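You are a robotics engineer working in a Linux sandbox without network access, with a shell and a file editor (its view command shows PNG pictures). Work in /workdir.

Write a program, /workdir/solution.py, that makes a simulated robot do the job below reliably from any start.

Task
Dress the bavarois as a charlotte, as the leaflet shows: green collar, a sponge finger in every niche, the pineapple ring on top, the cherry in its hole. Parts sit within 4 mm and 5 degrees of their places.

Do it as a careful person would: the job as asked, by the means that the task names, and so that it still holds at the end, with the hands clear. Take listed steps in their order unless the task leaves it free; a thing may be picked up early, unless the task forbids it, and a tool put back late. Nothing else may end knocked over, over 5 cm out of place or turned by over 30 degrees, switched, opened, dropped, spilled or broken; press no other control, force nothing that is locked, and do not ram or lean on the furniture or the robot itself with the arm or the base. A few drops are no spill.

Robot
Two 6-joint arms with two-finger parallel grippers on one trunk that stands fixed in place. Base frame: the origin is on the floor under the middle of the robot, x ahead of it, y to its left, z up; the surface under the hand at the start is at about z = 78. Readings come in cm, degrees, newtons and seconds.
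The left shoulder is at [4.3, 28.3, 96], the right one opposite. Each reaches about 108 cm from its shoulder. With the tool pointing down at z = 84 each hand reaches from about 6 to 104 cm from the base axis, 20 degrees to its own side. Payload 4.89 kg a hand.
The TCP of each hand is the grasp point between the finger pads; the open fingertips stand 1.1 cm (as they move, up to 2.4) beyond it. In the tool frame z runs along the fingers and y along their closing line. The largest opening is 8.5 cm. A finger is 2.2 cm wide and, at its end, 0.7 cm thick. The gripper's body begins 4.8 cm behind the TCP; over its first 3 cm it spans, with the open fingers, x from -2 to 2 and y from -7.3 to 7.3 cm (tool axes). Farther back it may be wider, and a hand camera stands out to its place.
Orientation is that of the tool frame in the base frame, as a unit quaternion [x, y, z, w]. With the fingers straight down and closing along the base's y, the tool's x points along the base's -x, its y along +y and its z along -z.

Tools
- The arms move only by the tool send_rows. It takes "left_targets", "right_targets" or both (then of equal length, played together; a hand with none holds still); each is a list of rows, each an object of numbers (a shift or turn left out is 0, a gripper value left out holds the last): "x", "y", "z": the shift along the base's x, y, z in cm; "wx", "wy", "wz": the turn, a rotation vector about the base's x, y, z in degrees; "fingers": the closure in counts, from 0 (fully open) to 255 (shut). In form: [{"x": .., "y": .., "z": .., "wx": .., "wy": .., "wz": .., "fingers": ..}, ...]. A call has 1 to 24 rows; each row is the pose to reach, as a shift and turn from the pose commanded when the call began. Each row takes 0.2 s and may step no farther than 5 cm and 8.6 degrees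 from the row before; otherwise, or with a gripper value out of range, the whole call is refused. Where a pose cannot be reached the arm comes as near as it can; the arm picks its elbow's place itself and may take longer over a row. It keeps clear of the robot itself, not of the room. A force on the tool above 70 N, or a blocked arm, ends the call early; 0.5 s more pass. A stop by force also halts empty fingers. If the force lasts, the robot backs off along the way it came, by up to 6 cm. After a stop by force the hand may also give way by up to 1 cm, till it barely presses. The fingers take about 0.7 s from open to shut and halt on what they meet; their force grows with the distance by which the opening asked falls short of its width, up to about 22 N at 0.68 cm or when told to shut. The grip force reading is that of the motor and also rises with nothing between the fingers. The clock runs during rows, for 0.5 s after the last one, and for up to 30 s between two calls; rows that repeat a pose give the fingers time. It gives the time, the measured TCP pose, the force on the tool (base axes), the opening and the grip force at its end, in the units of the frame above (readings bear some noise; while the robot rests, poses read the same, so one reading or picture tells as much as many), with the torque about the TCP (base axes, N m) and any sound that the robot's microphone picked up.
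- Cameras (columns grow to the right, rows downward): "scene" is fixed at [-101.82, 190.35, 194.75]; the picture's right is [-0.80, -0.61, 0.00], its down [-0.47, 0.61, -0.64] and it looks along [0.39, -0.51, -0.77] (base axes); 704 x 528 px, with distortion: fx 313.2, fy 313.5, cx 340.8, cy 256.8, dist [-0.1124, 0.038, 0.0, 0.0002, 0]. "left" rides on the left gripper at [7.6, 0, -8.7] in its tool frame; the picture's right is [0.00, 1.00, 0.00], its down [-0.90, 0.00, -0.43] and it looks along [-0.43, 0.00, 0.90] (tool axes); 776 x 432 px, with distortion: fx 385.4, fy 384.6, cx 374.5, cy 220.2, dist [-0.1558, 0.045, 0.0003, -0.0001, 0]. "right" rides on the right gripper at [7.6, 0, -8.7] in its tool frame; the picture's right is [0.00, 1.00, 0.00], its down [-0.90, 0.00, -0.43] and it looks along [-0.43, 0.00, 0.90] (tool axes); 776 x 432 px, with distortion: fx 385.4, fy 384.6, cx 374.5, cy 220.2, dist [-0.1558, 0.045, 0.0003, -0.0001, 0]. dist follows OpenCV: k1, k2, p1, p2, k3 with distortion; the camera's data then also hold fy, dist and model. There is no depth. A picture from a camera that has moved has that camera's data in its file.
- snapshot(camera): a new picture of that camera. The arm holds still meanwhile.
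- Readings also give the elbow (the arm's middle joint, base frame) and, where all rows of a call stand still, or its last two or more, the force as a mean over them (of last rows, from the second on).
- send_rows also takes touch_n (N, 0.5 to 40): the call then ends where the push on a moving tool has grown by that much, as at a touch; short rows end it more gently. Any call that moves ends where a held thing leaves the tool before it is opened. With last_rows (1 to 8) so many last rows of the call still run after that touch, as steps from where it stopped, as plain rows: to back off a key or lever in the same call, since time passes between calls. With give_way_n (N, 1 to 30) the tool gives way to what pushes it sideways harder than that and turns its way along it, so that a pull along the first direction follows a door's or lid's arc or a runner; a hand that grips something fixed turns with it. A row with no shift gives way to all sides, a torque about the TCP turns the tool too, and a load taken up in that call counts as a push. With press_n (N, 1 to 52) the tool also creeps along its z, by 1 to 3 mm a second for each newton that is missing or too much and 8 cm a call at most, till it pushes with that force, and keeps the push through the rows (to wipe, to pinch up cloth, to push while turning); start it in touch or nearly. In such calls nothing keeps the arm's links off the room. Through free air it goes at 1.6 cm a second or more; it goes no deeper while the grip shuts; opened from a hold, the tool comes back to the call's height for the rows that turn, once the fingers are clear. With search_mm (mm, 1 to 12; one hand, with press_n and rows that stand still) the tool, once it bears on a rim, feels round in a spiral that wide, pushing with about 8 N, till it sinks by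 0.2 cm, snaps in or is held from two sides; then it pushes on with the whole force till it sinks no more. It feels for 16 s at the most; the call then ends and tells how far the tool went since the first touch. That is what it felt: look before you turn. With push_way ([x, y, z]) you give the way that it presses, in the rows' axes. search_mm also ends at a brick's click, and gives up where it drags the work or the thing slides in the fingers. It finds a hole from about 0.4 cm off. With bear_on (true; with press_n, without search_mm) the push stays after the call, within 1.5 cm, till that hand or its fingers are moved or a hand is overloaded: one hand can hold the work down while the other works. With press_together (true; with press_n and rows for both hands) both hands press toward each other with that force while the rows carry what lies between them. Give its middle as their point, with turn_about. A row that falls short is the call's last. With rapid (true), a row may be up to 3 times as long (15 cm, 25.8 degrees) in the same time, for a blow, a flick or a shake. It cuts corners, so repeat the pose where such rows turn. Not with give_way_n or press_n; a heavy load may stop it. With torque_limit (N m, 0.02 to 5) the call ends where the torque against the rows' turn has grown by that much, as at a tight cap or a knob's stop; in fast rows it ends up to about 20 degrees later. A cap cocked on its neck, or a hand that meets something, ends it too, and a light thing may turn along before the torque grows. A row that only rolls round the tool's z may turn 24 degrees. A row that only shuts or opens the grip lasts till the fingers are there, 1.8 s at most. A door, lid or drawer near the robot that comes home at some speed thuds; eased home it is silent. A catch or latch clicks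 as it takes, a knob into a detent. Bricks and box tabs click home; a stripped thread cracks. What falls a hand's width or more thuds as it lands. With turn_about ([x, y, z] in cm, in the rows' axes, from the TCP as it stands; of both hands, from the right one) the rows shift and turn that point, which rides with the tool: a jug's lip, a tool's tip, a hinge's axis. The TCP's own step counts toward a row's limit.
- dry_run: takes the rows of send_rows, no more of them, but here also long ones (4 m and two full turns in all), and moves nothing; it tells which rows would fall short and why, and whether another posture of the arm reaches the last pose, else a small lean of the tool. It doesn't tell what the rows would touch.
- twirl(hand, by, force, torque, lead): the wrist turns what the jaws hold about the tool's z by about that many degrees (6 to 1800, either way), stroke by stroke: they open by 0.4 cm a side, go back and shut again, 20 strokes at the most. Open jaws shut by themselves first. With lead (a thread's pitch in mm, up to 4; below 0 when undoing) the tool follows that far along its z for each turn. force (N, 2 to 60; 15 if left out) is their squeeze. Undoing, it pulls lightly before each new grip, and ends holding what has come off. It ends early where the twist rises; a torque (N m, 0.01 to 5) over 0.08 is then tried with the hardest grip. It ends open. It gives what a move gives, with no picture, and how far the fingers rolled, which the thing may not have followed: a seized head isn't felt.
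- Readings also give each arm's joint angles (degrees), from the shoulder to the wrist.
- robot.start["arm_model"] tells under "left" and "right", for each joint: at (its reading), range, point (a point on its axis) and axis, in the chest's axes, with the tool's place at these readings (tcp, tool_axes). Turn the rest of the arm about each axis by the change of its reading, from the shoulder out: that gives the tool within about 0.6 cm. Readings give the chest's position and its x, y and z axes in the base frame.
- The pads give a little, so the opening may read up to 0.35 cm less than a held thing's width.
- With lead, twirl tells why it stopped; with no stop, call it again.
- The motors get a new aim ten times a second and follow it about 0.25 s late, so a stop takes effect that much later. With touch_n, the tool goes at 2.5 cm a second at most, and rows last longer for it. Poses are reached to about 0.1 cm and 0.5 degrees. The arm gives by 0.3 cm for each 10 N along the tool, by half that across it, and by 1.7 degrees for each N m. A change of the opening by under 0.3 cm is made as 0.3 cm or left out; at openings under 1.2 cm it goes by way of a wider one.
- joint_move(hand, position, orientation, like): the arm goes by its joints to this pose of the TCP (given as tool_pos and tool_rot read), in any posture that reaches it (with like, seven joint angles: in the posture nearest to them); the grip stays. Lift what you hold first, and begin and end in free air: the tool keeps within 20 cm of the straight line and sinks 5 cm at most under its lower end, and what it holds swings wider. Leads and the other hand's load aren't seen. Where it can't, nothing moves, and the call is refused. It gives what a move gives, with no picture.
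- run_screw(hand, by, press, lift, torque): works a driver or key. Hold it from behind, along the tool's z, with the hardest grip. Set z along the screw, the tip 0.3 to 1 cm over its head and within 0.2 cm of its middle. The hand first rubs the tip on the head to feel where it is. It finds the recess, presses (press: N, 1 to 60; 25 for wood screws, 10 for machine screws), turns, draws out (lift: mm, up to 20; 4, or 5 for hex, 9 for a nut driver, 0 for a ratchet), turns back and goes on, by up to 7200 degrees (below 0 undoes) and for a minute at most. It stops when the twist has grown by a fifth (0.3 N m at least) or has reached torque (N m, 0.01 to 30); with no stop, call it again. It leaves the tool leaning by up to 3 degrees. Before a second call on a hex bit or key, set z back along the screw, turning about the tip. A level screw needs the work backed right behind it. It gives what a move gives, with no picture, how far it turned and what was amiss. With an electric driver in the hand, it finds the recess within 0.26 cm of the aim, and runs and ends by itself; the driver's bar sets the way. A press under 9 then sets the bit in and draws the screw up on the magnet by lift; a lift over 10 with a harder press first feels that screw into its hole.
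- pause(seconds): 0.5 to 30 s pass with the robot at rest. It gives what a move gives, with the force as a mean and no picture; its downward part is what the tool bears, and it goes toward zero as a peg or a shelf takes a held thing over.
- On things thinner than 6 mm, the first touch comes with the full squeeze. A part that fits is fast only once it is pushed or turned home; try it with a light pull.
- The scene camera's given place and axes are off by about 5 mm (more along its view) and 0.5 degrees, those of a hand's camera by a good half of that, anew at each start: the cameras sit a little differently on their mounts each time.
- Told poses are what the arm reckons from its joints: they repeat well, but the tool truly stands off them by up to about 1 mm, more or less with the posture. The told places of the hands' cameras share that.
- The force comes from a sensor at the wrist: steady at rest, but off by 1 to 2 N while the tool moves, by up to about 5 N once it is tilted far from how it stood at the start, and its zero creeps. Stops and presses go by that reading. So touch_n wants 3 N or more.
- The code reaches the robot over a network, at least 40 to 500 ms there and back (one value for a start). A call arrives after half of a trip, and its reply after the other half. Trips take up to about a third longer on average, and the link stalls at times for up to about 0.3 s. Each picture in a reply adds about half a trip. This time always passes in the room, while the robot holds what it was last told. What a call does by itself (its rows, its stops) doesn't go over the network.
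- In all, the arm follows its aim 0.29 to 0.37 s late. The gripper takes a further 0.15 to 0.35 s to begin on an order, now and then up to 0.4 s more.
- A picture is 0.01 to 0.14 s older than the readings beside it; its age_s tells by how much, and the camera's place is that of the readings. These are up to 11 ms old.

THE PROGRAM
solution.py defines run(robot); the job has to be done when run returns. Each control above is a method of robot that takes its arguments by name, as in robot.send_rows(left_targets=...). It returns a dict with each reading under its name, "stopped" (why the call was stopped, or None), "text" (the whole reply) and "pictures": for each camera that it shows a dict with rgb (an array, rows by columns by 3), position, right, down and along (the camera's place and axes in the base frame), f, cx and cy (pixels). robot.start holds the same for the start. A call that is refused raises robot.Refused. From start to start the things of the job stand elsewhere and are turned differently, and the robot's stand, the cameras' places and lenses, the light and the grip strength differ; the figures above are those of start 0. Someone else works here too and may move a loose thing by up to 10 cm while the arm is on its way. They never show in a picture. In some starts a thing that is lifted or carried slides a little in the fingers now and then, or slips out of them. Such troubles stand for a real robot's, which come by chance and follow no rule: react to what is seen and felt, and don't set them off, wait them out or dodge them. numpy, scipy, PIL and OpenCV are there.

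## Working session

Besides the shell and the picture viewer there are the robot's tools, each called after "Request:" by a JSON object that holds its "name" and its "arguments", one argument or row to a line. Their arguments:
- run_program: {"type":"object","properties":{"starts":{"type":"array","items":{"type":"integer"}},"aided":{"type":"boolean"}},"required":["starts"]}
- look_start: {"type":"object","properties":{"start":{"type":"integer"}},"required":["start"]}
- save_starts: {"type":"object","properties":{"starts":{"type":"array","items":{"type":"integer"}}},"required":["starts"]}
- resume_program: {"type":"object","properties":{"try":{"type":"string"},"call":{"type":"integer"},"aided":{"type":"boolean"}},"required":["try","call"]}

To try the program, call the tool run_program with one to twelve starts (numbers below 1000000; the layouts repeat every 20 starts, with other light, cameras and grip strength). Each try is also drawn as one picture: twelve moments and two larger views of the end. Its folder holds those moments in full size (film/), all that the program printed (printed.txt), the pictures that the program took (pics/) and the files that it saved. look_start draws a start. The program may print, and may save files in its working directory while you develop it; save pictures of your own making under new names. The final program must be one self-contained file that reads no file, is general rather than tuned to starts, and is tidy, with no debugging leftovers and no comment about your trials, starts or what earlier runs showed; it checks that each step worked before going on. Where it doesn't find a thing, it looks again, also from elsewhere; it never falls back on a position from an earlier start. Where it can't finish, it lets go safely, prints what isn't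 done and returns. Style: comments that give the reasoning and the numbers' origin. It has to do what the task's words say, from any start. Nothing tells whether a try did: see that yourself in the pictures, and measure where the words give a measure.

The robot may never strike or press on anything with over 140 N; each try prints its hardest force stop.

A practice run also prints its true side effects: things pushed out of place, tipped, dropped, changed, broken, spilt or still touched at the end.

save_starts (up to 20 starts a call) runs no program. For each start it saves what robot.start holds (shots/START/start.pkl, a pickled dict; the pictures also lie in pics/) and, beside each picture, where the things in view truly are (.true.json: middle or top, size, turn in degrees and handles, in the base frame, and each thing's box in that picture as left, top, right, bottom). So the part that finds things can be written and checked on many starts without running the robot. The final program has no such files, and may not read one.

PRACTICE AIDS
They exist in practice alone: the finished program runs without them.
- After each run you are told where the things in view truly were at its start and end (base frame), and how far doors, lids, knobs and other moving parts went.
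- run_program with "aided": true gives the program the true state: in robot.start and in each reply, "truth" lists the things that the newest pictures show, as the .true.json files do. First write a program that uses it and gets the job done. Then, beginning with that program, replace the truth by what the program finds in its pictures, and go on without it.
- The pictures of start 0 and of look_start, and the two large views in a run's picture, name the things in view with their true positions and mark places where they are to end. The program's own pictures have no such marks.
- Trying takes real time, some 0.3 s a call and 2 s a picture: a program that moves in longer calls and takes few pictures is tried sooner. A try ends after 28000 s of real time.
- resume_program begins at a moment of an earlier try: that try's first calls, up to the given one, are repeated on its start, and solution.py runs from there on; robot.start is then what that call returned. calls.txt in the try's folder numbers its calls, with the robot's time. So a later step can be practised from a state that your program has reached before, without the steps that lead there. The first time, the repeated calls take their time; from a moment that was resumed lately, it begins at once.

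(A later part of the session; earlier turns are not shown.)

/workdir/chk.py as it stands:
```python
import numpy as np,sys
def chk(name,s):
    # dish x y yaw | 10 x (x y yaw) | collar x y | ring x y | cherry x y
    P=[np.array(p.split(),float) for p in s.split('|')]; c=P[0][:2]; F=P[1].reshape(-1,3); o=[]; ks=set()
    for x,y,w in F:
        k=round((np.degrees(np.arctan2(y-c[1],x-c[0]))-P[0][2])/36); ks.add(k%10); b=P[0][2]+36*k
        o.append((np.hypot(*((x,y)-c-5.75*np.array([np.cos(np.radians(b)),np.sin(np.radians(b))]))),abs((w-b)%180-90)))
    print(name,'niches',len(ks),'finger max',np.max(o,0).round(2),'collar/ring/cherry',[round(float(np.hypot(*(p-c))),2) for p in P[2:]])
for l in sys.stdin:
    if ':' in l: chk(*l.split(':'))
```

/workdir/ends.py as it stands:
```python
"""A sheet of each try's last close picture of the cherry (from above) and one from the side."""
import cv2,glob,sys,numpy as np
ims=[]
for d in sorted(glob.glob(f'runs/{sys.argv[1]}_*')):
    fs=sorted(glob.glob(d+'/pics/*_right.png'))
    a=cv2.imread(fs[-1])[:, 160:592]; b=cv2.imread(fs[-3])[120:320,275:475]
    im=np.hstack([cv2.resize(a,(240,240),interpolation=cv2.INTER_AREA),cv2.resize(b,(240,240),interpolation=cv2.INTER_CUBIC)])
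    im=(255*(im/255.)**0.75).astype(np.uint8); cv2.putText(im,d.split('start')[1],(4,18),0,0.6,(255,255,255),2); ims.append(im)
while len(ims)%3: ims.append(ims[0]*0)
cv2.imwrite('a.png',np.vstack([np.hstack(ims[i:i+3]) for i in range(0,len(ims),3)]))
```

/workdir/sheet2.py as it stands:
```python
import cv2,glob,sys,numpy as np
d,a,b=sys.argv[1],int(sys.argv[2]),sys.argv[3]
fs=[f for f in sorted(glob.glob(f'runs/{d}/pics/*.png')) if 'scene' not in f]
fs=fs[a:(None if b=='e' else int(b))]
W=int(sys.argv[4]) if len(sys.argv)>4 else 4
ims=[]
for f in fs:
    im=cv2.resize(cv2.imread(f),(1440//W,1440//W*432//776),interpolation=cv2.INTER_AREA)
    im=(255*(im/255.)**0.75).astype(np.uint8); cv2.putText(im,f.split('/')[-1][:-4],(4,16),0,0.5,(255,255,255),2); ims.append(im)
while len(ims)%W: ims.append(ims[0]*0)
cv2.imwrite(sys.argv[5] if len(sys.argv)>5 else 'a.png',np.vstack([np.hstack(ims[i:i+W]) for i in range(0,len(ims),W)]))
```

View /workdir/b.png

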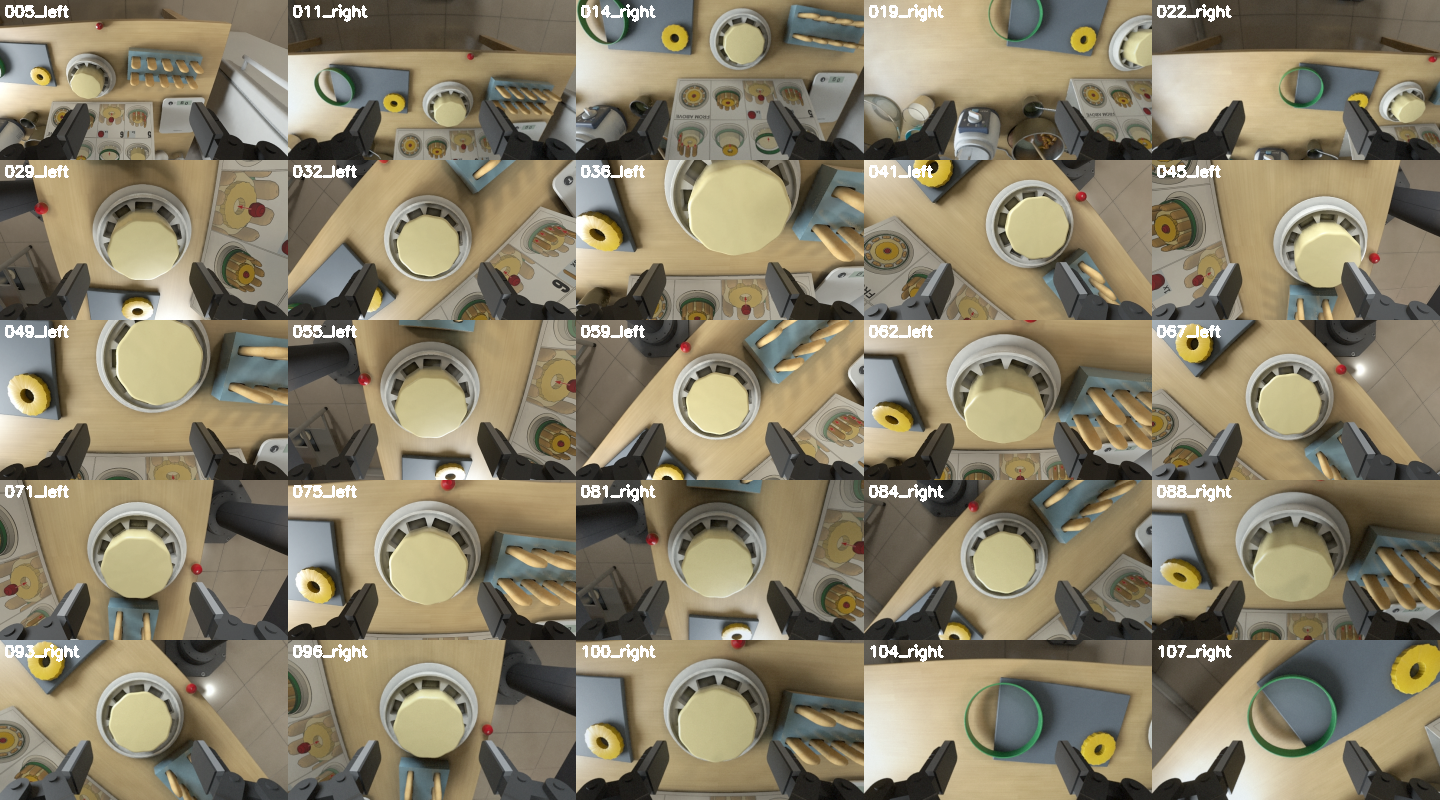

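View /workdir/c.png

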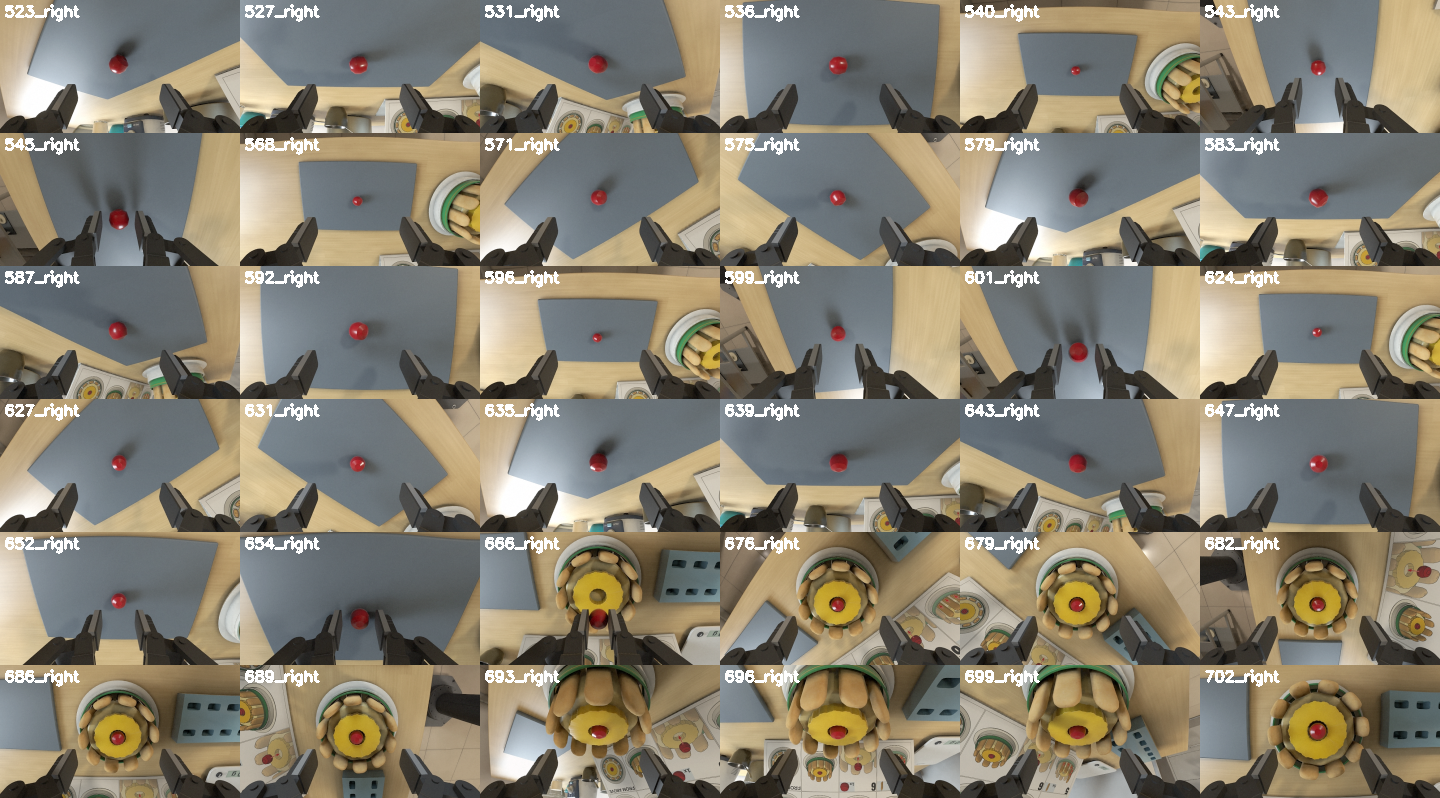

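Request:
{"name": "run_program", "arguments": {
  "starts": [310,311,312,313,314,315,316,317,318,319]
}}

```text
start 310: the program ran to its end; ended at 853 s after 458 calls; force stops 0; side effects: none; picture: runs/030_start310/film.png
truly, at the start (base frame, cm): bavarois dish middle [68.0, 4.9, 81.4], turned -92.0 degrees; sponge finger middle [61.7, 36.7, 83.0], turned -90.0 degrees; sponge finger middle [61.7, 32.1, 83.0], turned -90.0 degrees; sponge finger middle [61.7, 27.5, 83.0], turned -90.0 degrees; sponge finger middle [61.7, 22.9, 83.0], turned -90.0 degrees; sponge finger middle [61.7, 18.3, 83.0], turned -90.0 degrees; sponge finger middle [67.3, 36.7, 83.0], turned -90.0 degrees; sponge finger middle [67.3, 32.1, 83.0], turned -90.0 degrees; sponge finger middle [67.3, 27.5, 83.0], turned -90.0 degrees; sponge finger middle [67.3, 22.9, 83.0], turned -90.0 degrees; sponge finger middle [67.3, 18.3, 83.0], turned -90.0 degrees; green collar middle [56.8, -32.8, 79.9], turned 67.0 degrees; pineapple ring middle [73.9, -14.1, 79.3], turned -76.0 degrees; cocktail cherry middle [55.6, -11.1, 80.0], turned -130.0 degrees; biscuit holder middle [64.5, 27.5, 79.5], turned -90.0 degrees; garnish board middle [63.3, -24.4, 78.5], turned -92.0 degrees
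truly, at the end (base frame, cm): bavarois dish middle [68.0, 4.9, 81.4], turned -92.0 degrees; sponge finger middle [71.2, 0.2, 83.1], turned -147.0 degrees; sponge finger middle [73.5, 6.6, 83.1], turned -74.0 degrees; sponge finger middle [64.7, 9.9, 83.1], turned -146.0 degrees; sponge finger middle [62.3, 3.3, 83.1], turned -74.0 degrees; sponge finger middle [64.4, 0.4, 83.1], turned -38.0 degrees; sponge finger middle [67.9, -0.9, 83.1], turned -2.0 degrees; sponge finger middle [73.4, 2.9, 83.1], turned -110.0 degrees; sponge finger middle [71.5, 9.6, 83.1], turned -38.0 degrees; sponge finger middle [68.3, 10.8, 83.1], turned -2.0 degrees; sponge finger middle [62.6, 7.0, 83.1], turned -111.0 degrees; green collar middle [68.0, 4.8, 81.9], turned 67.0 degrees; pineapple ring middle [67.9, 5.0, 85.5], turned -61.0 degrees; cocktail cherry middle [67.9, 4.9, 85.9], turned -131.0 degrees; biscuit holder middle [64.5, 27.5, 79.5], turned -90.0 degrees; garnish board middle [63.3, -24.4, 78.5], turned -92.0 degrees
truly, parts that move: blender speed dial turns from 0 (shut) to 135 (open) degrees: 0 at the start, 0 to 0 on the way, 0 at the end; kitchen scale tare button slides from 0 (shut) to 2 (open) mm: -0 at the start, -0 to -0 on the way, -0 at the end
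All parts are on the charlotte.

start 311: the program ran to its end; ended at 849 s after 488 calls; force stops 0; side effects: none; picture: runs/030_start311/film.png
truly, at the start (base frame, cm): bavarois dish middle [63.7, -16.2, 81.4], turned -81.0 degrees; sponge finger middle [56.1, 16.6, 83.0], turned -87.0 degrees; sponge finger middle [56.4, 12.0, 83.0], turned -87.0 degrees; sponge finger middle [56.6, 7.4, 83.0], turned -87.0 degrees; sponge finger middle [56.9, 2.8, 83.0], turned -87.0 degrees; sponge finger middle [57.1, -1.7, 83.0], turned -87.0 degrees; sponge finger middle [61.7, 16.9, 83.0], turned -87.0 degrees; sponge finger middle [62.0, 12.3, 83.0], turned -87.0 degrees; sponge finger middle [62.2, 7.7, 83.0], turned -87.0 degrees; sponge finger middle [62.5, 3.2, 83.0], turned -87.0 degrees; sponge finger middle [62.7, -1.4, 83.0], turned -87.0 degrees; green collar middle [64.2, -52.3, 80.1], turned 107.0 degrees; pineapple ring middle [55.4, -33.5, 79.6], turned 169.0 degrees; cocktail cherry middle [48.1, -17.2, 79.0], turned 50.0 degrees; biscuit holder middle [59.4, 7.6, 79.5], turned -87.0 degrees; garnish board middle [59.1, -44.9, 78.5], turned -100.0 degrees
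truly, at the end (base frame, cm): bavarois dish middle [63.7, -16.1, 81.4], turned -81.0 degrees; sponge finger middle [62.7, -10.3, 83.1], turned -171.0 degrees; sponge finger middle [58.0, -15.2, 83.1], turned -99.0 degrees; sponge finger middle [61.2, -21.3, 83.1], turned -27.0 degrees; sponge finger middle [67.9, -20.1, 83.1], turned -134.0 degrees; sponge finger middle [64.8, -21.9, 83.1], turned -171.0 degrees; sponge finger middle [68.9, -13.4, 83.1], turned -63.0 degrees; sponge finger middle [66.4, -11.0, 83.1], turned -26.0 degrees; sponge finger middle [59.7, -12.0, 83.1], turned -135.0 degrees; sponge finger middle [58.6, -18.8, 83.1], turned -63.0 degrees; sponge finger middle [69.4, -17.0, 83.1], turned -99.0 degrees; green collar middle [63.7, -16.2, 81.9], turned 107.0 degrees; pineapple ring middle [63.6, -16.1, 85.5], turned 167.0 degrees; cocktail cherry middle [63.7, -16.1, 85.9], turned 50.0 degrees; garnish board middle [59.1, -44.9, 78.5], turned -100.0 degrees; freezer door middle [66.8, 65.8, 126.5], turned to 0.0 degrees (shut 0.0, open 112.0)
truly, parts that move: freezer door turns from 0 (shut) to 112 (open) degrees: 0 at the start, 0 to 0 on the way, 0 at the end; blender speed dial turns from 0 (shut) to 135 (open) degrees: 0 at the start, 0 to 0 on the way, 0 at the end; kitchen scale tare button slides from 0 (shut) to 2 (open) mm: -0 at the start, -0 to -0 on the way, -0 at the end
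All parts are on the charlotte.

start 312: the program ran to its end; ended at 872 s after 497 calls; force stops 0; side effects: none; picture: runs/030_start312/film.png
truly, at the start (base frame, cm): bavarois dish middle [62.2, -10.0, 81.4], turned -88.0 degrees; sponge finger middle [56.7, 21.7, 83.0], turned -90.0 degrees; sponge finger middle [56.7, 17.1, 83.0], turned -90.0 degrees; sponge finger middle [56.7, 12.5, 83.0], turned -90.0 degrees; sponge finger middle [56.7, 7.9, 83.0], turned -90.0 degrees; sponge finger middle [56.7, 3.3, 83.0], turned -90.0 degrees; sponge finger middle [62.3, 21.7, 83.0], turned -90.0 degrees; sponge finger middle [62.3, 17.1, 83.0], turned -90.0 degrees; sponge finger middle [62.3, 12.5, 83.0], turned -90.0 degrees; sponge finger middle [62.3, 7.9, 83.0], turned -90.0 degrees; sponge finger middle [62.3, 3.3, 83.0], turned -90.0 degrees; green collar middle [65.5, -54.2, 79.8], turned -178.0 degrees; pineapple ring middle [67.3, -38.8, 79.6], turned -21.0 degrees; cocktail cherry middle [48.8, -8.1, 79.0], turned -101.0 degrees; biscuit holder middle [59.5, 12.5, 79.5], turned -90.0 degrees; garnish board middle [61.0, -40.0, 78.5], turned -88.0 degrees
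truly, at the end (base frame, cm): bavarois dish middle [62.2, -9.9, 81.4], turned -88.0 degrees; sponge finger middle [67.8, -11.4, 83.1], turned -106.0 degrees; sponge finger middle [65.5, -5.1, 83.1], turned -33.0 degrees; sponge finger middle [58.7, -5.3, 83.1], turned -142.0 degrees; sponge finger middle [56.7, -12.0, 83.1], turned -69.0 degrees; sponge finger middle [59.0, -14.7, 83.1], turned -33.0 degrees; sponge finger middle [62.4, -15.7, 83.1], turned -178.0 degrees; sponge finger middle [65.9, -14.6, 83.1], turned -142.0 degrees; sponge finger middle [67.7, -7.9, 83.1], turned -70.0 degrees; sponge finger middle [62.0, -4.1, 83.1], turned -177.0 degrees; sponge finger middle [56.6, -8.2, 83.1], turned -105.0 degrees; green collar middle [62.3, -10.0, 81.9], turned -178.0 degrees; pineapple ring middle [62.2, -9.9, 85.5], turned 23.0 degrees; cocktail cherry middle [62.2, -9.9, 85.9], turned -100.0 degrees; garnish board middle [61.0, -40.0, 78.5], turned -88.0 degrees; biscuit holder middle [59.5, 12.5, 79.5], turned -90.0 degrees
truly, parts that move: kitchen scale tare button slides from 0 (shut) to 2 (open) mm: -0 at the start, -0 to -0 on the way, -0 at the end; blender speed dial turns from 0 (shut) to 135 (open) degrees: 0 at the start, 0 to 0 on the way, 0 at the end; pulse button slides from 0 (shut) to 3 (open) mm: -0 at the start, -0 to -0 on the way, -0 at the end
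pineapple ring: the pineapple ring is not in the jaws
All parts are on the charlotte.

start 313: the program ran to its end; ended at 912 s after 456 calls; force stops 0; side effects: none; picture: runs/030_start313/film.png
truly, at the start (base frame, cm): bavarois dish middle [66.1, -10.6, 81.4], turned -85.0 degrees; sponge finger middle [61.7, 21.7, 83.0], turned -90.0 degrees; sponge finger middle [61.7, 17.1, 83.0], turned -90.0 degrees; sponge finger middle [61.7, 12.5, 83.0], turned -90.0 degrees; sponge finger middle [61.7, 7.9, 83.0], turned -90.0 degrees; sponge finger middle [61.7, 3.3, 83.0], turned -90.0 degrees; sponge finger middle [67.3, 21.7, 83.0], turned -90.0 degrees; sponge finger middle [67.3, 17.1, 83.0], turned -90.0 degrees; sponge finger middle [67.3, 12.5, 83.0], turned -90.0 degrees; sponge finger middle [67.3, 7.9, 83.0], turned -90.0 degrees; sponge finger middle [67.3, 3.3, 83.0], turned -90.0 degrees; green collar middle [59.9, -45.1, 80.1], turned -128.0 degrees; pineapple ring middle [72.3, -27.4, 79.3], turned 105.0 degrees; cocktail cherry middle [51.8, -7.1, 79.0], turned -125.0 degrees; biscuit holder middle [64.5, 12.5, 79.5], turned -90.0 degrees; kitchen scale tare button middle [80.4, 16.5, 79.9], slid to -0.0 (shut 0.0, open 0.2)
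truly, at the end (base frame, cm): bavarois dish middle [66.1, -10.5, 81.4], turned -85.0 degrees; sponge finger middle [71.7, -11.8, 83.1], turned -103.0 degrees; sponge finger middle [68.9, -5.6, 83.1], turned -32.0 degrees; sponge finger middle [62.3, -6.1, 83.1], turned -139.0 degrees; sponge finger middle [60.8, -12.6, 83.1], turned -67.0 degrees; sponge finger middle [63.0, -15.5, 83.1], turned -32.0 degrees; sponge finger middle [66.6, -16.3, 83.1], turned -176.0 degrees; sponge finger middle [69.8, -14.8, 83.1], turned -139.0 degrees; sponge finger middle [71.4, -8.4, 83.1], turned -67.0 degrees; sponge finger middle [65.6, -4.8, 83.1], turned -176.0 degrees; sponge finger middle [60.4, -9.1, 83.1], turned -103.0 degrees; green collar middle [66.1, -10.6, 81.9], turned -129.0 degrees; pineapple ring middle [66.1, -10.6, 85.5], turned 120.0 degrees; cocktail cherry middle [66.1, -10.6, 85.9], turned -125.0 degrees; garnish board middle [62.9, -38.2, 78.5], turned -87.0 degrees
truly, parts that move: kitchen scale tare button slides from 0 (shut) to 2 (open) mm: -0 at the start, -0 to -0 on the way, -0 at the end
All parts are on the charlotte.

start 314: the program ran to its end; ended at 993 s after 573 calls; force stops 0; side effects: none; picture: runs/030_start314/film.png
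truly, at the start (base frame, cm): bavarois dish middle [65.9, -12.5, 81.4], turned -92.0 degrees; sponge finger middle [61.8, 23.1, 83.0], turned -91.0 degrees; sponge finger middle [61.7, 18.5, 83.0], turned -91.0 degrees; sponge finger middle [61.6, 13.9, 83.0], turned -91.0 degrees; sponge finger middle [61.5, 9.3, 83.0], turned -91.0 degrees; sponge finger middle [61.3, 4.7, 83.0], turned -91.0 degrees; sponge finger middle [67.4, 23.0, 83.0], turned -91.0 degrees; sponge finger middle [67.3, 18.4, 83.0], turned -91.0 degrees; sponge finger middle [67.2, 13.8, 83.0], turned -91.0 degrees; sponge finger middle [67.1, 9.2, 83.0], turned -91.0 degrees; sponge finger middle [66.9, 4.6, 83.0], turned -91.0 degrees; green collar middle [69.1, -43.5, 80.1], turned 166.0 degrees; pineapple ring middle [66.3, -29.1, 79.6], turned -84.0 degrees; cocktail cherry middle [51.8, -36.0, 79.0], turned 71.0 degrees; garnish board middle [63.7, -38.2, 78.5], turned -84.0 degrees; biscuit holder middle [64.4, 13.9, 79.5], turned -91.0 degrees
truly, at the end (base frame, cm): bavarois dish middle [65.9, -12.3, 81.4], turned -92.0 degrees; sponge finger middle [71.6, -10.8, 83.1], turned -73.0 degrees; sponge finger middle [66.0, -6.6, 83.1], turned -1.0 degrees; sponge finger middle [60.4, -10.3, 83.1], turned -110.0 degrees; sponge finger middle [62.4, -16.9, 83.1], turned -37.0 degrees; sponge finger middle [69.2, -17.1, 83.1], turned -144.0 degrees; sponge finger middle [65.6, -18.1, 83.1], turned -1.0 degrees; sponge finger middle [71.3, -14.2, 83.1], turned -110.0 degrees; sponge finger middle [69.4, -7.8, 83.1], turned -38.0 degrees; sponge finger middle [62.7, -7.5, 83.1], turned -145.0 degrees; sponge finger middle [60.5, -14.0, 83.1], turned -74.0 degrees; green collar middle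 [66.0, -12.4, 81.9], turned 169.0 degrees; pineapple ring middle [65.9, -12.3, 85.5], turned -83.0 degrees; cocktail cherry middle [66.0, -12.3, 85.9], turned 63.0 degrees; garnish board middle [63.7, -38.2, 78.5], turned -84.0 degrees
truly, parts that move: kitchen scale tare button slides from 0 (shut) to 2 (open) mm: -0 at the start, -0 to -0 on the way, -0 at the end
All parts are on the charlotte.

start 315: the program ran to its end; ended at 863 s after 488 calls; force stops 0; side effects: none; picture: runs/030_start315/film.png
truly, at the start (base frame, cm): bavarois dish middle [69.3, -17.7, 81.4], turned -91.0 degrees; sponge finger middle [62.5, 16.2, 83.0], turned -95.0 degrees; sponge finger middle [62.0, 11.6, 83.0], turned -95.0 degrees; sponge finger middle [61.6, 7.1, 83.0], turned -95.0 degrees; sponge finger middle [61.2, 2.5, 83.0], turned -95.0 degrees; sponge finger middle [60.8, -2.1, 83.0], turned -95.0 degrees; sponge finger middle [68.1, 15.7, 83.0], turned -95.0 degrees; sponge finger middle [67.6, 11.1, 83.0], turned -95.0 degrees; sponge finger middle [67.2, 6.5, 83.0], turned -95.0 degrees; sponge finger middle [66.8, 2.0, 83.0], turned -95.0 degrees; sponge finger middle [66.3, -2.6, 83.0], turned -95.0 degrees; green collar middle [66.1, -58.5, 80.0], turned 80.0 degrees; pineapple ring middle [74.0, -36.0, 79.6], turned 12.0 degrees; cocktail cherry middle [52.8, -45.9, 79.0], turned -84.0 degrees; biscuit holder middle [64.4, 6.8, 79.5], turned -95.0 degrees; garnish board middle [65.6, -44.0, 78.5], turned -90.0 degrees
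truly, at the end (base frame, cm): bavarois dish middle [69.3, -17.6, 81.4], turned -91.0 degrees; sponge finger middle [66.1, -12.9, 83.1], turned -145.0 degrees; sponge finger middle [63.8, -19.3, 83.1], turned -73.0 degrees; sponge finger middle [74.9, -16.0, 83.1], turned -73.0 degrees; sponge finger middle [72.5, -22.2, 83.1], turned -145.0 degrees; sponge finger middle [69.1, -23.3, 83.1], turned 0.0 degrees; sponge finger middle [72.8, -13.0, 83.1], turned -37.0 degrees; sponge finger middle [69.5, -11.8, 83.1], turned -1.0 degrees; sponge finger middle [63.9, -15.6, 83.1], turned -109.0 degrees; sponge finger middle [74.7, -19.4, 83.1], turned -109.0 degrees; green collar middle [69.3, -17.6, 81.9], turned 82.0 degrees; pineapple ring middle [69.2, -17.6, 85.5], turned 13.0 degrees; garnish board middle [65.6, -44.0, 78.5], turned -90.0 degrees
truly, parts that move: kitchen scale tare button slides from 0 (shut) to 2 (open) mm: -0 at the start, -0 to -0 on the way, -0 at the end; blender speed dial turns from 0 (shut) to 135 (open) degrees: 0 at the start, 0 to 0 on the way, 0 at the end; pulse button slides from 0 (shut) to 3 (open) mm: -0 at the start, -0 to -0 on the way, -0 at the end
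All parts are on the charlotte.

start 316: the program ran to its end; ended at 855 s after 447 calls; force stops 0; side effects: none; picture: runs/030_start316/film.png
truly, at the start (base frame, cm): bavarois dish middle [72.9, -0.2, 81.4], turned -86.0 degrees; sponge finger middle [66.7, 31.7, 83.0], turned -90.0 degrees; sponge finger middle [66.7, 27.1, 83.0], turned -90.0 degrees; sponge finger middle [66.7, 22.5, 83.0], turned -90.0 degrees; sponge finger middle [66.7, 17.9, 83.0], turned -90.0 degrees; sponge finger middle [66.7, 13.3, 83.0], turned -90.0 degrees; sponge finger middle [72.3, 31.7, 83.0], turned -90.0 degrees; sponge finger middle [72.3, 27.1, 83.0], turned -90.0 degrees; sponge finger middle [72.3, 22.5, 83.0], turned -90.0 degrees; sponge finger middle [72.3, 17.9, 83.0], turned -90.0 degrees; sponge finger middle [72.3, 13.3, 83.0], turned -90.0 degrees; green collar middle [62.2, -40.6, 79.8], turned -35.0 degrees; pineapple ring middle [72.9, -18.0, 79.6], turned -58.0 degrees; cocktail cherry middle [57.8, -27.6, 79.0], turned -150.0 degrees; biscuit holder middle [69.5, 22.5, 79.5], turned -90.0 degrees; garnish board middle [67.5, -27.7, 78.5], turned -84.0 degrees
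truly, at the end (base frame, cm): bavarois dish middle [72.9, -0.2, 81.4], turned -86.0 degrees; sponge finger middle [78.5, -1.5, 83.1], turned -104.0 degrees; sponge finger middle [76.0, 4.7, 83.1], turned -31.0 degrees; sponge finger middle [69.2, 4.2, 83.1], turned -139.0 degrees; sponge finger middle [67.4, -2.4, 83.1], turned -68.0 degrees; sponge finger middle [69.8, -5.0, 83.1], turned -32.0 degrees; sponge finger middle [73.2, -6.0, 83.1], turned -175.0 degrees; sponge finger middle [76.5, -4.6, 83.1], turned -140.0 degrees; sponge finger middle [78.2, 1.9, 83.1], turned -67.0 degrees; sponge finger middle [72.3, 5.5, 83.1], turned -176.0 degrees; sponge finger middle [67.3, 1.2, 83.1], turned -103.0 degrees; green collar middle [72.9, -0.3, 81.9], turned -34.0 degrees; pineapple ring middle [72.8, -0.2, 85.5], turned -58.0 degrees; cocktail cherry middle [72.9, -0.2, 85.9], turned -152.0 degrees; garnish board middle [67.5, -27.7, 78.5], turned -84.0 degrees; biscuit holder middle [69.5, 22.5, 79.5], turned -90.0 degrees
truly, parts that move: blender speed dial turns from 0 (shut) to 135 (open) degrees: 0 at the start, 0 to 0 on the way, 0 at the end; kitchen scale tare button slides from 0 (shut) to 2 (open) mm: -0 at the start, -0 to -0 on the way, -0 at the end
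All parts are on the charlotte.

start 317: the program ran to its end; ended at 948 s after 463 calls; force stops 0; side effects: none; picture: runs/030_start317/film.png
truly, at the start (base frame, cm): bavarois dish middle [71.0, -4.7, 81.4], turned -90.0 degrees; sponge finger middle [68.1, 28.2, 83.0], turned -100.0 degrees; sponge finger middle [67.3, 23.7, 83.0], turned -100.0 degrees; sponge finger middle [66.6, 19.2, 83.0], turned -100.0 degrees; sponge finger middle [65.8, 14.6, 83.0], turned -100.0 degrees; sponge finger middle [65.0, 10.1, 83.0], turned -100.0 degrees; sponge finger middle [73.6, 27.3, 83.0], turned -100.0 degrees; sponge finger middle [72.9, 22.8, 83.0], turned -100.0 degrees; sponge finger middle [72.1, 18.2, 83.0], turned -100.0 degrees; sponge finger middle [71.3, 13.7, 83.0], turned -100.0 degrees; sponge finger middle [70.6, 9.1, 83.0], turned -100.0 degrees; green collar middle [70.8, -43.0, 80.0], turned -39.0 degrees; pineapple ring middle [80.1, -20.8, 79.3], turned -4.0 degrees; cocktail cherry middle [57.1, -30.4, 79.0], turned -129.0 degrees; biscuit holder middle [69.3, 18.7, 79.5], turned -100.0 degrees; kitchen scale tare button middle [85.4, 21.5, 79.9], slid to -0.0 (shut 0.0, open 0.2)
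truly, at the end (base frame, cm): bavarois dish middle [71.0, -4.7, 81.4], turned -90.0 degrees; sponge finger middle [74.4, -9.4, 83.1], turned -144.0 degrees; sponge finger middle [76.5, -2.9, 83.1], turned -72.0 degrees; sponge finger middle [71.0, 1.2, 83.1], turned 0.0 degrees; sponge finger middle [65.4, -6.5, 83.1], turned -71.0 degrees; sponge finger middle [67.5, -9.4, 83.1], turned -35.0 degrees; sponge finger middle [70.9, -10.4, 83.1], turned 0.0 degrees; sponge finger middle [76.5, -6.4, 83.1], turned -108.0 degrees; sponge finger middle [74.4, 0.0, 83.1], turned -36.0 degrees; sponge finger middle [67.6, 0.0, 83.1], turned -144.0 degrees; sponge finger middle [65.4, -2.8, 83.1], turned -108.0 degrees; green collar middle [71.0, -4.8, 81.9], turned -40.0 degrees; pineapple ring middle [71.0, -4.7, 85.5], turned 12.0 degrees; cocktail cherry middle [71.0, -4.7, 85.9], turned -130.0 degrees; garnish board middle [69.5, -30.6, 78.5], turned -94.0 degrees
truly, parts that move: kitchen scale tare button slides from 0 (shut) to 2 (open) mm: -0 at the start, -0 to -0 on the way, -0 at the end; blender speed dial turns from 0 (shut) to 135 (open) degrees: 0 at the start, 0 to 0 on the way, 0 at the end
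All parts are on the charlotte.

start 318: the program ran to its end; ended at 926 s after 463 calls; force stops 0; side effects: none; picture: runs/030_start318/film.png
truly, at the start (base frame, cm): bavarois dish middle [73.2, -1.8, 81.4], turned -92.0 degrees; sponge finger middle [67.0, 30.9, 83.0], turned -93.0 degrees; sponge finger middle [66.7, 26.4, 83.0], turned -93.0 degrees; sponge finger middle [66.5, 21.8, 83.0], turned -93.0 degrees; sponge finger middle [66.3, 17.2, 83.0], turned -93.0 degrees; sponge finger middle [66.0, 12.6, 83.0], turned -93.0 degrees; sponge finger middle [72.6, 30.7, 83.0], turned -93.0 degrees; sponge finger middle [72.3, 26.1, 83.0], turned -93.0 degrees; sponge finger middle [72.1, 21.5, 83.0], turned -93.0 degrees; sponge finger middle [71.9, 16.9, 83.0], turned -93.0 degrees; sponge finger middle [71.6, 12.3, 83.0], turned -93.0 degrees; green collar middle [69.3, -41.2, 80.1], turned 51.0 degrees; pineapple ring middle [75.5, -18.7, 79.6], turned 18.0 degrees; cocktail cherry middle [79.4, -26.5, 79.0], turned -20.0 degrees; biscuit holder middle [69.3, 21.6, 79.5], turned -93.0 degrees; garnish board middle [69.0, -27.5, 78.5], turned -90.0 degrees
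truly, at the end (base frame, cm): bavarois dish middle [73.3, -1.6, 81.4], turned -92.0 degrees; sponge finger middle [76.6, -6.4, 83.1], turned -146.0 degrees; sponge finger middle [76.8, 3.0, 83.1], turned -37.0 degrees; sponge finger middle [70.0, 3.1, 83.1], turned -146.0 degrees; sponge finger middle [67.7, -3.3, 83.1], turned -74.0 degrees; sponge finger middle [69.7, -6.2, 83.1], turned -38.0 degrees; sponge finger middle [73.0, -7.3, 83.1], turned -1.0 degrees; sponge finger middle [78.8, -3.6, 83.1], turned -110.0 degrees; sponge finger middle [78.8, 0.0, 83.1], turned -73.0 degrees; sponge finger middle [73.4, 4.2, 83.1], turned -2.0 degrees; sponge finger middle [67.7, 0.4, 83.1], turned -110.0 degrees; green collar middle [73.3, -1.6, 81.9], turned 51.0 degrees; pineapple ring middle [73.3, -1.6, 85.5], turned 16.0 degrees; garnish board middle [69.0, -27.5, 78.5], turned -90.0 degrees; biscuit holder middle [69.3, 21.6, 79.5], turned -93.0 degrees
truly, parts that move: blender speed dial turns from 0 (shut) to 135 (open) degrees: 0 at the start, 0 to 0 on the way, 0 at the end; kitchen scale tare button slides from 0 (shut) to 2 (open) mm: -0 at the start, -0 to -0 on the way, -0 at the end
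All parts are on the charlotte.

start 319: the program ran to its end; ended at 767 s after 448 calls; force stops 0; side effects: none; picture: runs/030_start319/film.png
truly, at the start (base frame, cm): bavarois dish middle [59.6, -5.6, 81.4], turned -86.0 degrees; sponge finger middle [51.7, 26.7, 83.0], turned -90.0 degrees; sponge finger middle [51.7, 22.1, 83.0], turned -90.0 degrees; sponge finger middle [51.7, 17.5, 83.0], turned -90.0 degrees; sponge finger middle [51.7, 12.9, 83.0], turned -90.0 degrees; sponge finger middle [51.7, 8.3, 83.0], turned -90.0 degrees; sponge finger middle [57.3, 26.7, 83.0], turned -90.0 degrees; sponge finger middle [57.3, 22.1, 83.0], turned -90.0 degrees; sponge finger middle [57.3, 17.5, 83.0], turned -90.0 degrees; sponge finger middle [57.3, 12.9, 83.0], turned -90.0 degrees; sponge finger middle [57.3, 8.3, 83.0], turned -90.0 degrees; green collar middle [56.9, -40.8, 80.1], turned 71.0 degrees; pineapple ring middle [44.0, -18.0, 79.3], turned 94.0 degrees; cocktail cherry middle [41.3, -31.5, 79.0], turned 70.0 degrees; kitchen scale tare button middle [70.4, 21.5, 79.9], slid to -0.0 (shut 0.0, open 0.2); biscuit holder middle [54.5, 17.5, 79.5], turned -90.0 degrees
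truly, at the end (base frame, cm): bavarois dish middle [59.6, -5.6, 81.4], turned -85.0 degrees; sponge finger middle [63.4, -9.9, 83.1], turned -140.0 degrees; sponge finger middle [64.9, -3.3, 83.1], turned -67.0 degrees; sponge finger middle [55.8, -1.2, 83.1], turned -140.0 degrees; sponge finger middle [54.2, -7.8, 83.1], turned -68.0 degrees; sponge finger middle [56.4, -10.5, 83.1], turned -32.0 degrees; sponge finger middle [60.0, -11.4, 83.1], turned -176.0 degrees; sponge finger middle [65.2, -6.8, 83.1], turned -103.0 degrees; sponge finger middle [62.5, -0.6, 83.1], turned -32.0 degrees; sponge finger middle [59.2, 0.1, 83.1], turned -175.0 degrees; sponge finger middle [53.9, -4.1, 83.1], turned -104.0 degrees; green collar middle [59.6, -5.6, 81.9], turned 71.0 degrees; pineapple ring middle [59.5, -5.6, 85.5], turned 94.0 degrees; cocktail cherry middle [59.5, -5.5, 85.9], turned 70.0 degrees; garnish board middle [54.0, -32.5, 78.5], turned -90.0 degrees; biscuit holder middle [54.5, 17.5, 79.5], turned -90.0 degrees
truly, parts that move: kitchen scale tare button slides from 0 (shut) to 2 (open) mm: -0 at the start, -0 to -0 on the way, -0 at the end; blender speed dial turns from 0 (shut) to 135 (open) degrees: 0 at the start, 0 to 0 on the way, 0 at the end
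All parts are on the charlotte.
```

```bash
cd /workdir && python chk.py <<'E'
310:68 4.9 -92|71.2 0.2 -147 73.5 6.6 -74 64.7 9.9 -146 62.3 3.3 -74 64.4 0.4 -38 67.9 -0.9 -2 73.4 2.9 -110 71.5 9.6 -38 68.3 10.8 -2 62.6 7 -111|68 4.8|67.9 5|67.9 4.9
311:63.7 -16.1 -81|62.7 -10.3 -171 58 -15.2 -99 61.2 -21.3 -27 67.9 -20.1 -134 64.8 -21.9 -171 68.9 -13.4 -63 66.4 -11 -26 59.7 -12 -135 58.6 -18.8 -63 69.4 -17 -99|63.7 -16.2|63.6 -16.1|63.7 -16.1
312:62.2 -9.9 -88|67.8 -11.4 -106 65.5 -5.1 -33 58.7 -5.3 -142 56.7 -12 -69 59 -14.7 -33 62.4 -15.7 -178 65.9 -14.6 -142 67.7 -7.9 -70 62 -4.1 -177 56.6 -8.2 -105|62.3 -10|62.2 -9.9|62.2 -9.9
313:66.1 -10.5 -85|71.7 -11.8 -103 68.9 -5.6 -32 62.3 -6.1 -139 60.8 -12.6 -67 63 -15.5 -32 66.6 -16.3 -176 69.8 -14.8 -139 71.4 -8.4 -67 65.6 -4.8 -176 60.4 -9.1 -103|66.1 -10.6|66.1 -10.6|66.1 -10.6
314:65.9 -12.3 -92|71.6 -10.8 -73 66 -6.6 -1 60.4 -10.3 -110 62.4 -16.9 -37 69.2 -17.1 -144 65.6 -18.1 -1 71.3 -14.2 -110 69.4 -7.8 -38 62.7 -7.5 -145 60.5 -14 -74|66 -12.4|65.9 -12.3|66 -12.3
315:69.3 -17.6 -91|66.1 -12.9 -145 63.8 -19.3 -73 74.9 -16 -73 72.5 -22.2 -145 69.1 -23.3 0 72.8 -13 -37 69.5 -11.8 -1 63.9 -15.6 -109 74.7 -19.4 -109|69.3 -17.6|69.2 -17.6
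316:72.9 -0.2 -86|78.5 -1.5 -104 76 4.7 -31 69.2 4.2 -139 67.4 -2.4 -68 69.8 -5 -32 73.2 -6 -175 76.5 -4.6 -140 78.2 1.9 -67 72.3 5.5 -176 67.3 1.2 -103|72.9 -0.3|72.8 -0.2|72.9 -0.2
317:71 -4.7 -90|74.4 -9.4 -144 76.5 -2.9 -72 71 1.2 0 65.4 -6.5 -71 67.5 -9.4 -35 70.9 -10.4 0 76.5 -6.4 -108 74.4 0 -36 67.6 0 -144 65.4 -2.8 -108|71 -4.8|71 -4.7|71 -4.7
318:73.3 -1.6 -92|76.6 -6.4 -146 76.8 3 -37 70 3.1 -146 67.7 -3.3 -74 69.7 -6.2 -38 73 -7.3 -1 78.8 -3.6 -110 78.8 0 -73 73.4 4.2 -2 67.7 0.4 -110|73.3 -1.6|73.3 -1.6
319:59.6 -5.6 -85.5|63.4 -9.9 -140 64.9 -3.3 -67 55.8 -1.2 -140 54.2 -7.8 -68 56.4 -10.5 -32 60 -11.4 -176 65.2 -6.8 -103 62.5 -0.6 -32 59.2 0.1 -175 53.9 -4.1 -104|59.6 -5.6|59.5 -5.6|59.5 -5.5
E
python ends.py 030; python sheet2.py 030_start312 26 46 5 b.png
```

```text
310 niches 10 finger max [0.25 1.  ] collar/ring/cherry [0.1, 0.14, 0.1]
311 niches 10 finger max [0.23 1.  ] collar/ring/cherry [0.1, 0.1, 0.0]
312 niches 10 finger max [0.23 1.  ] collar/ring/cherry [0.14, 0.0, 0.0]
313 niches 10 finger max [0.16 1.  ] collar/ring/cherry [0.1, 0.1, 0.1]
314 niches 10 finger max [0.19 2.  ] collar/ring/cherry [0.14, 0.0, 0.1]
315 niches 9 finger max [0.15 1.  ] collar/ring/cherry [0.0, 0.1]
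316 niches 10 finger max [0.2 1. ] collar/ring/cherry [0.1, 0.1, 0.0]
317 niches 10 finger max [0.18 1.  ] collar/ring/cherry [0.1, 0.0, 0.0]
318 niches 10 finger max [0.2 1. ] collar/ring/cherry [0.0, 0.0]
319 niches 10 finger max [0.2 0.5] collar/ring/cherry [0.0, 0.1, 0.14]
```

View /workdir/a.png

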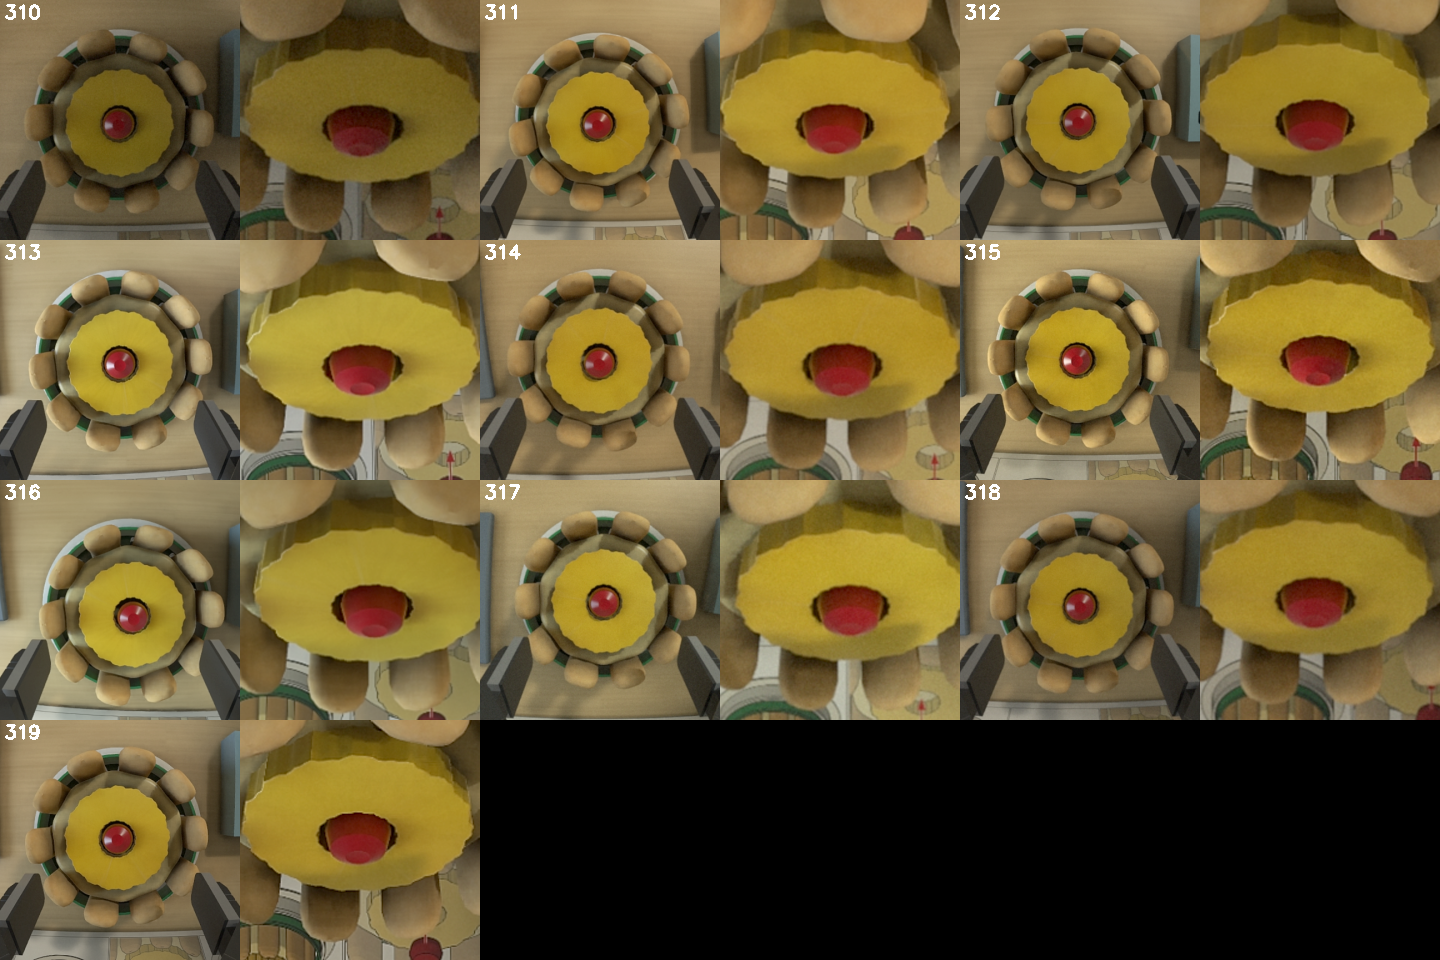

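View /workdir/b.png

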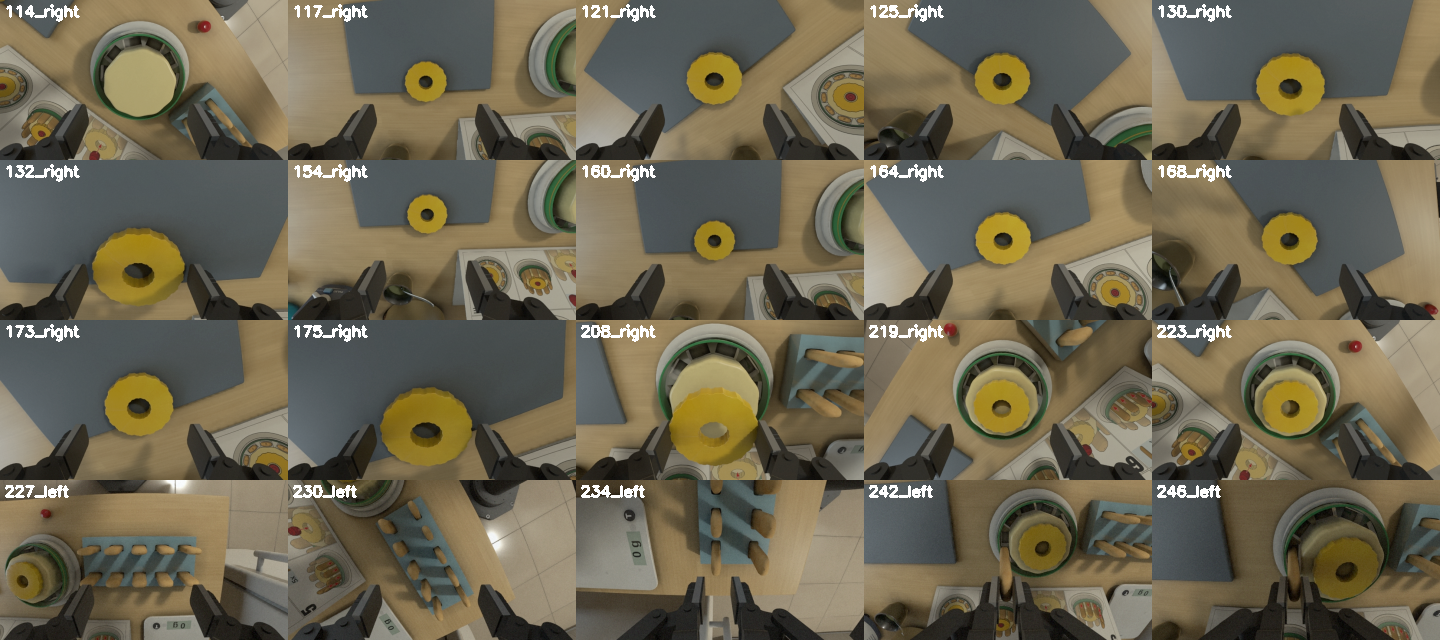

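```bash
cd /workdir && ls -d runs/* | wc -l; for d in runs/02[2-9]_* runs/03*; do grep -v -e "All parts" -e '^$' $d/printed.txt | sed "s|^|$d: |" | cut -c1-170 | head -6; done | head -50; echo; grep -l -i "sponge finger is not in the jaws" runs/*/printed.txt; sed -n 125,165p runs/030_start312/calls.txt | tr '\n' ';'; python sheet2.py 029_start309 -44 -8 6 c.png;  python sheet2.py 030_start314 -36 e 6 b.png
```

```text
120
runs/022_start115: sponge finger 2: the sponge finger does not stand in its niche
runs/022_start115: sponge finger 2: something is in the way above the seat
runs/022_start115: sponge finger 2: something is in the way above the seat
runs/022_start115: sponge finger 2: something is in the way above the seat
runs/022_start115: Not done: sponge finger 2, sponge finger 7, sponge finger 8.
runs/028_start115: collar: the collar is no longer where it was
runs/028_start115: collar: the collar is not in the jaws
runs/028_start229: pineapple ring: the pineapple ring is not in the jaws
runs/028_start229: What the right hand held did not go all the way back.
runs/028_start294: Not done: collar.
runs/029_start301: left camera: the pictures of the dish do not agree
runs/030_start312: pineapple ring: the pineapple ring is not in the jaws

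125 214.8 s send_rows;126 214.9 s snapshot;127 216.8 s pause;128 218.2 s send_rows;129 219.5 s send_rows;130 221.1 s send_rows;131 222.4 s send_rows;132 222.6 s snapshot;133 224.5 s send_rows;134 225.8 s send_rows;135 226.0 s snapshot;136 227.5 s send_rows;137 230.6 s send_rows;138 232.0 s send_rows;139 232.1 s snapshot;140 233.8 s send_rows;141 237.1 s send_rows;142 238.7 s send_rows;143 238.8 s snapshot;144 242.5 s send_rows;145 242.7 s snapshot;146 244.2 s send_rows;147 245.8 s pause;148 247.4 s send_rows;149 248.9 s send_rows;150 250.6 s pause;151 252.2 s send_rows;152 253.3 s send_rows;153 254.9 s pause;154 256.5 s send_rows;155 257.7 s send_rows;156 259.3 s pause;157 260.9 s send_rows;158 262.2 s send_rows;159 263.9 s pause;160 265.4 s send_rows;161 267.5 s send_rows;162 269.1 s pause;163 270.7 s send_rows;164 271.8 s send_rows;165 273.5 s pause;
```

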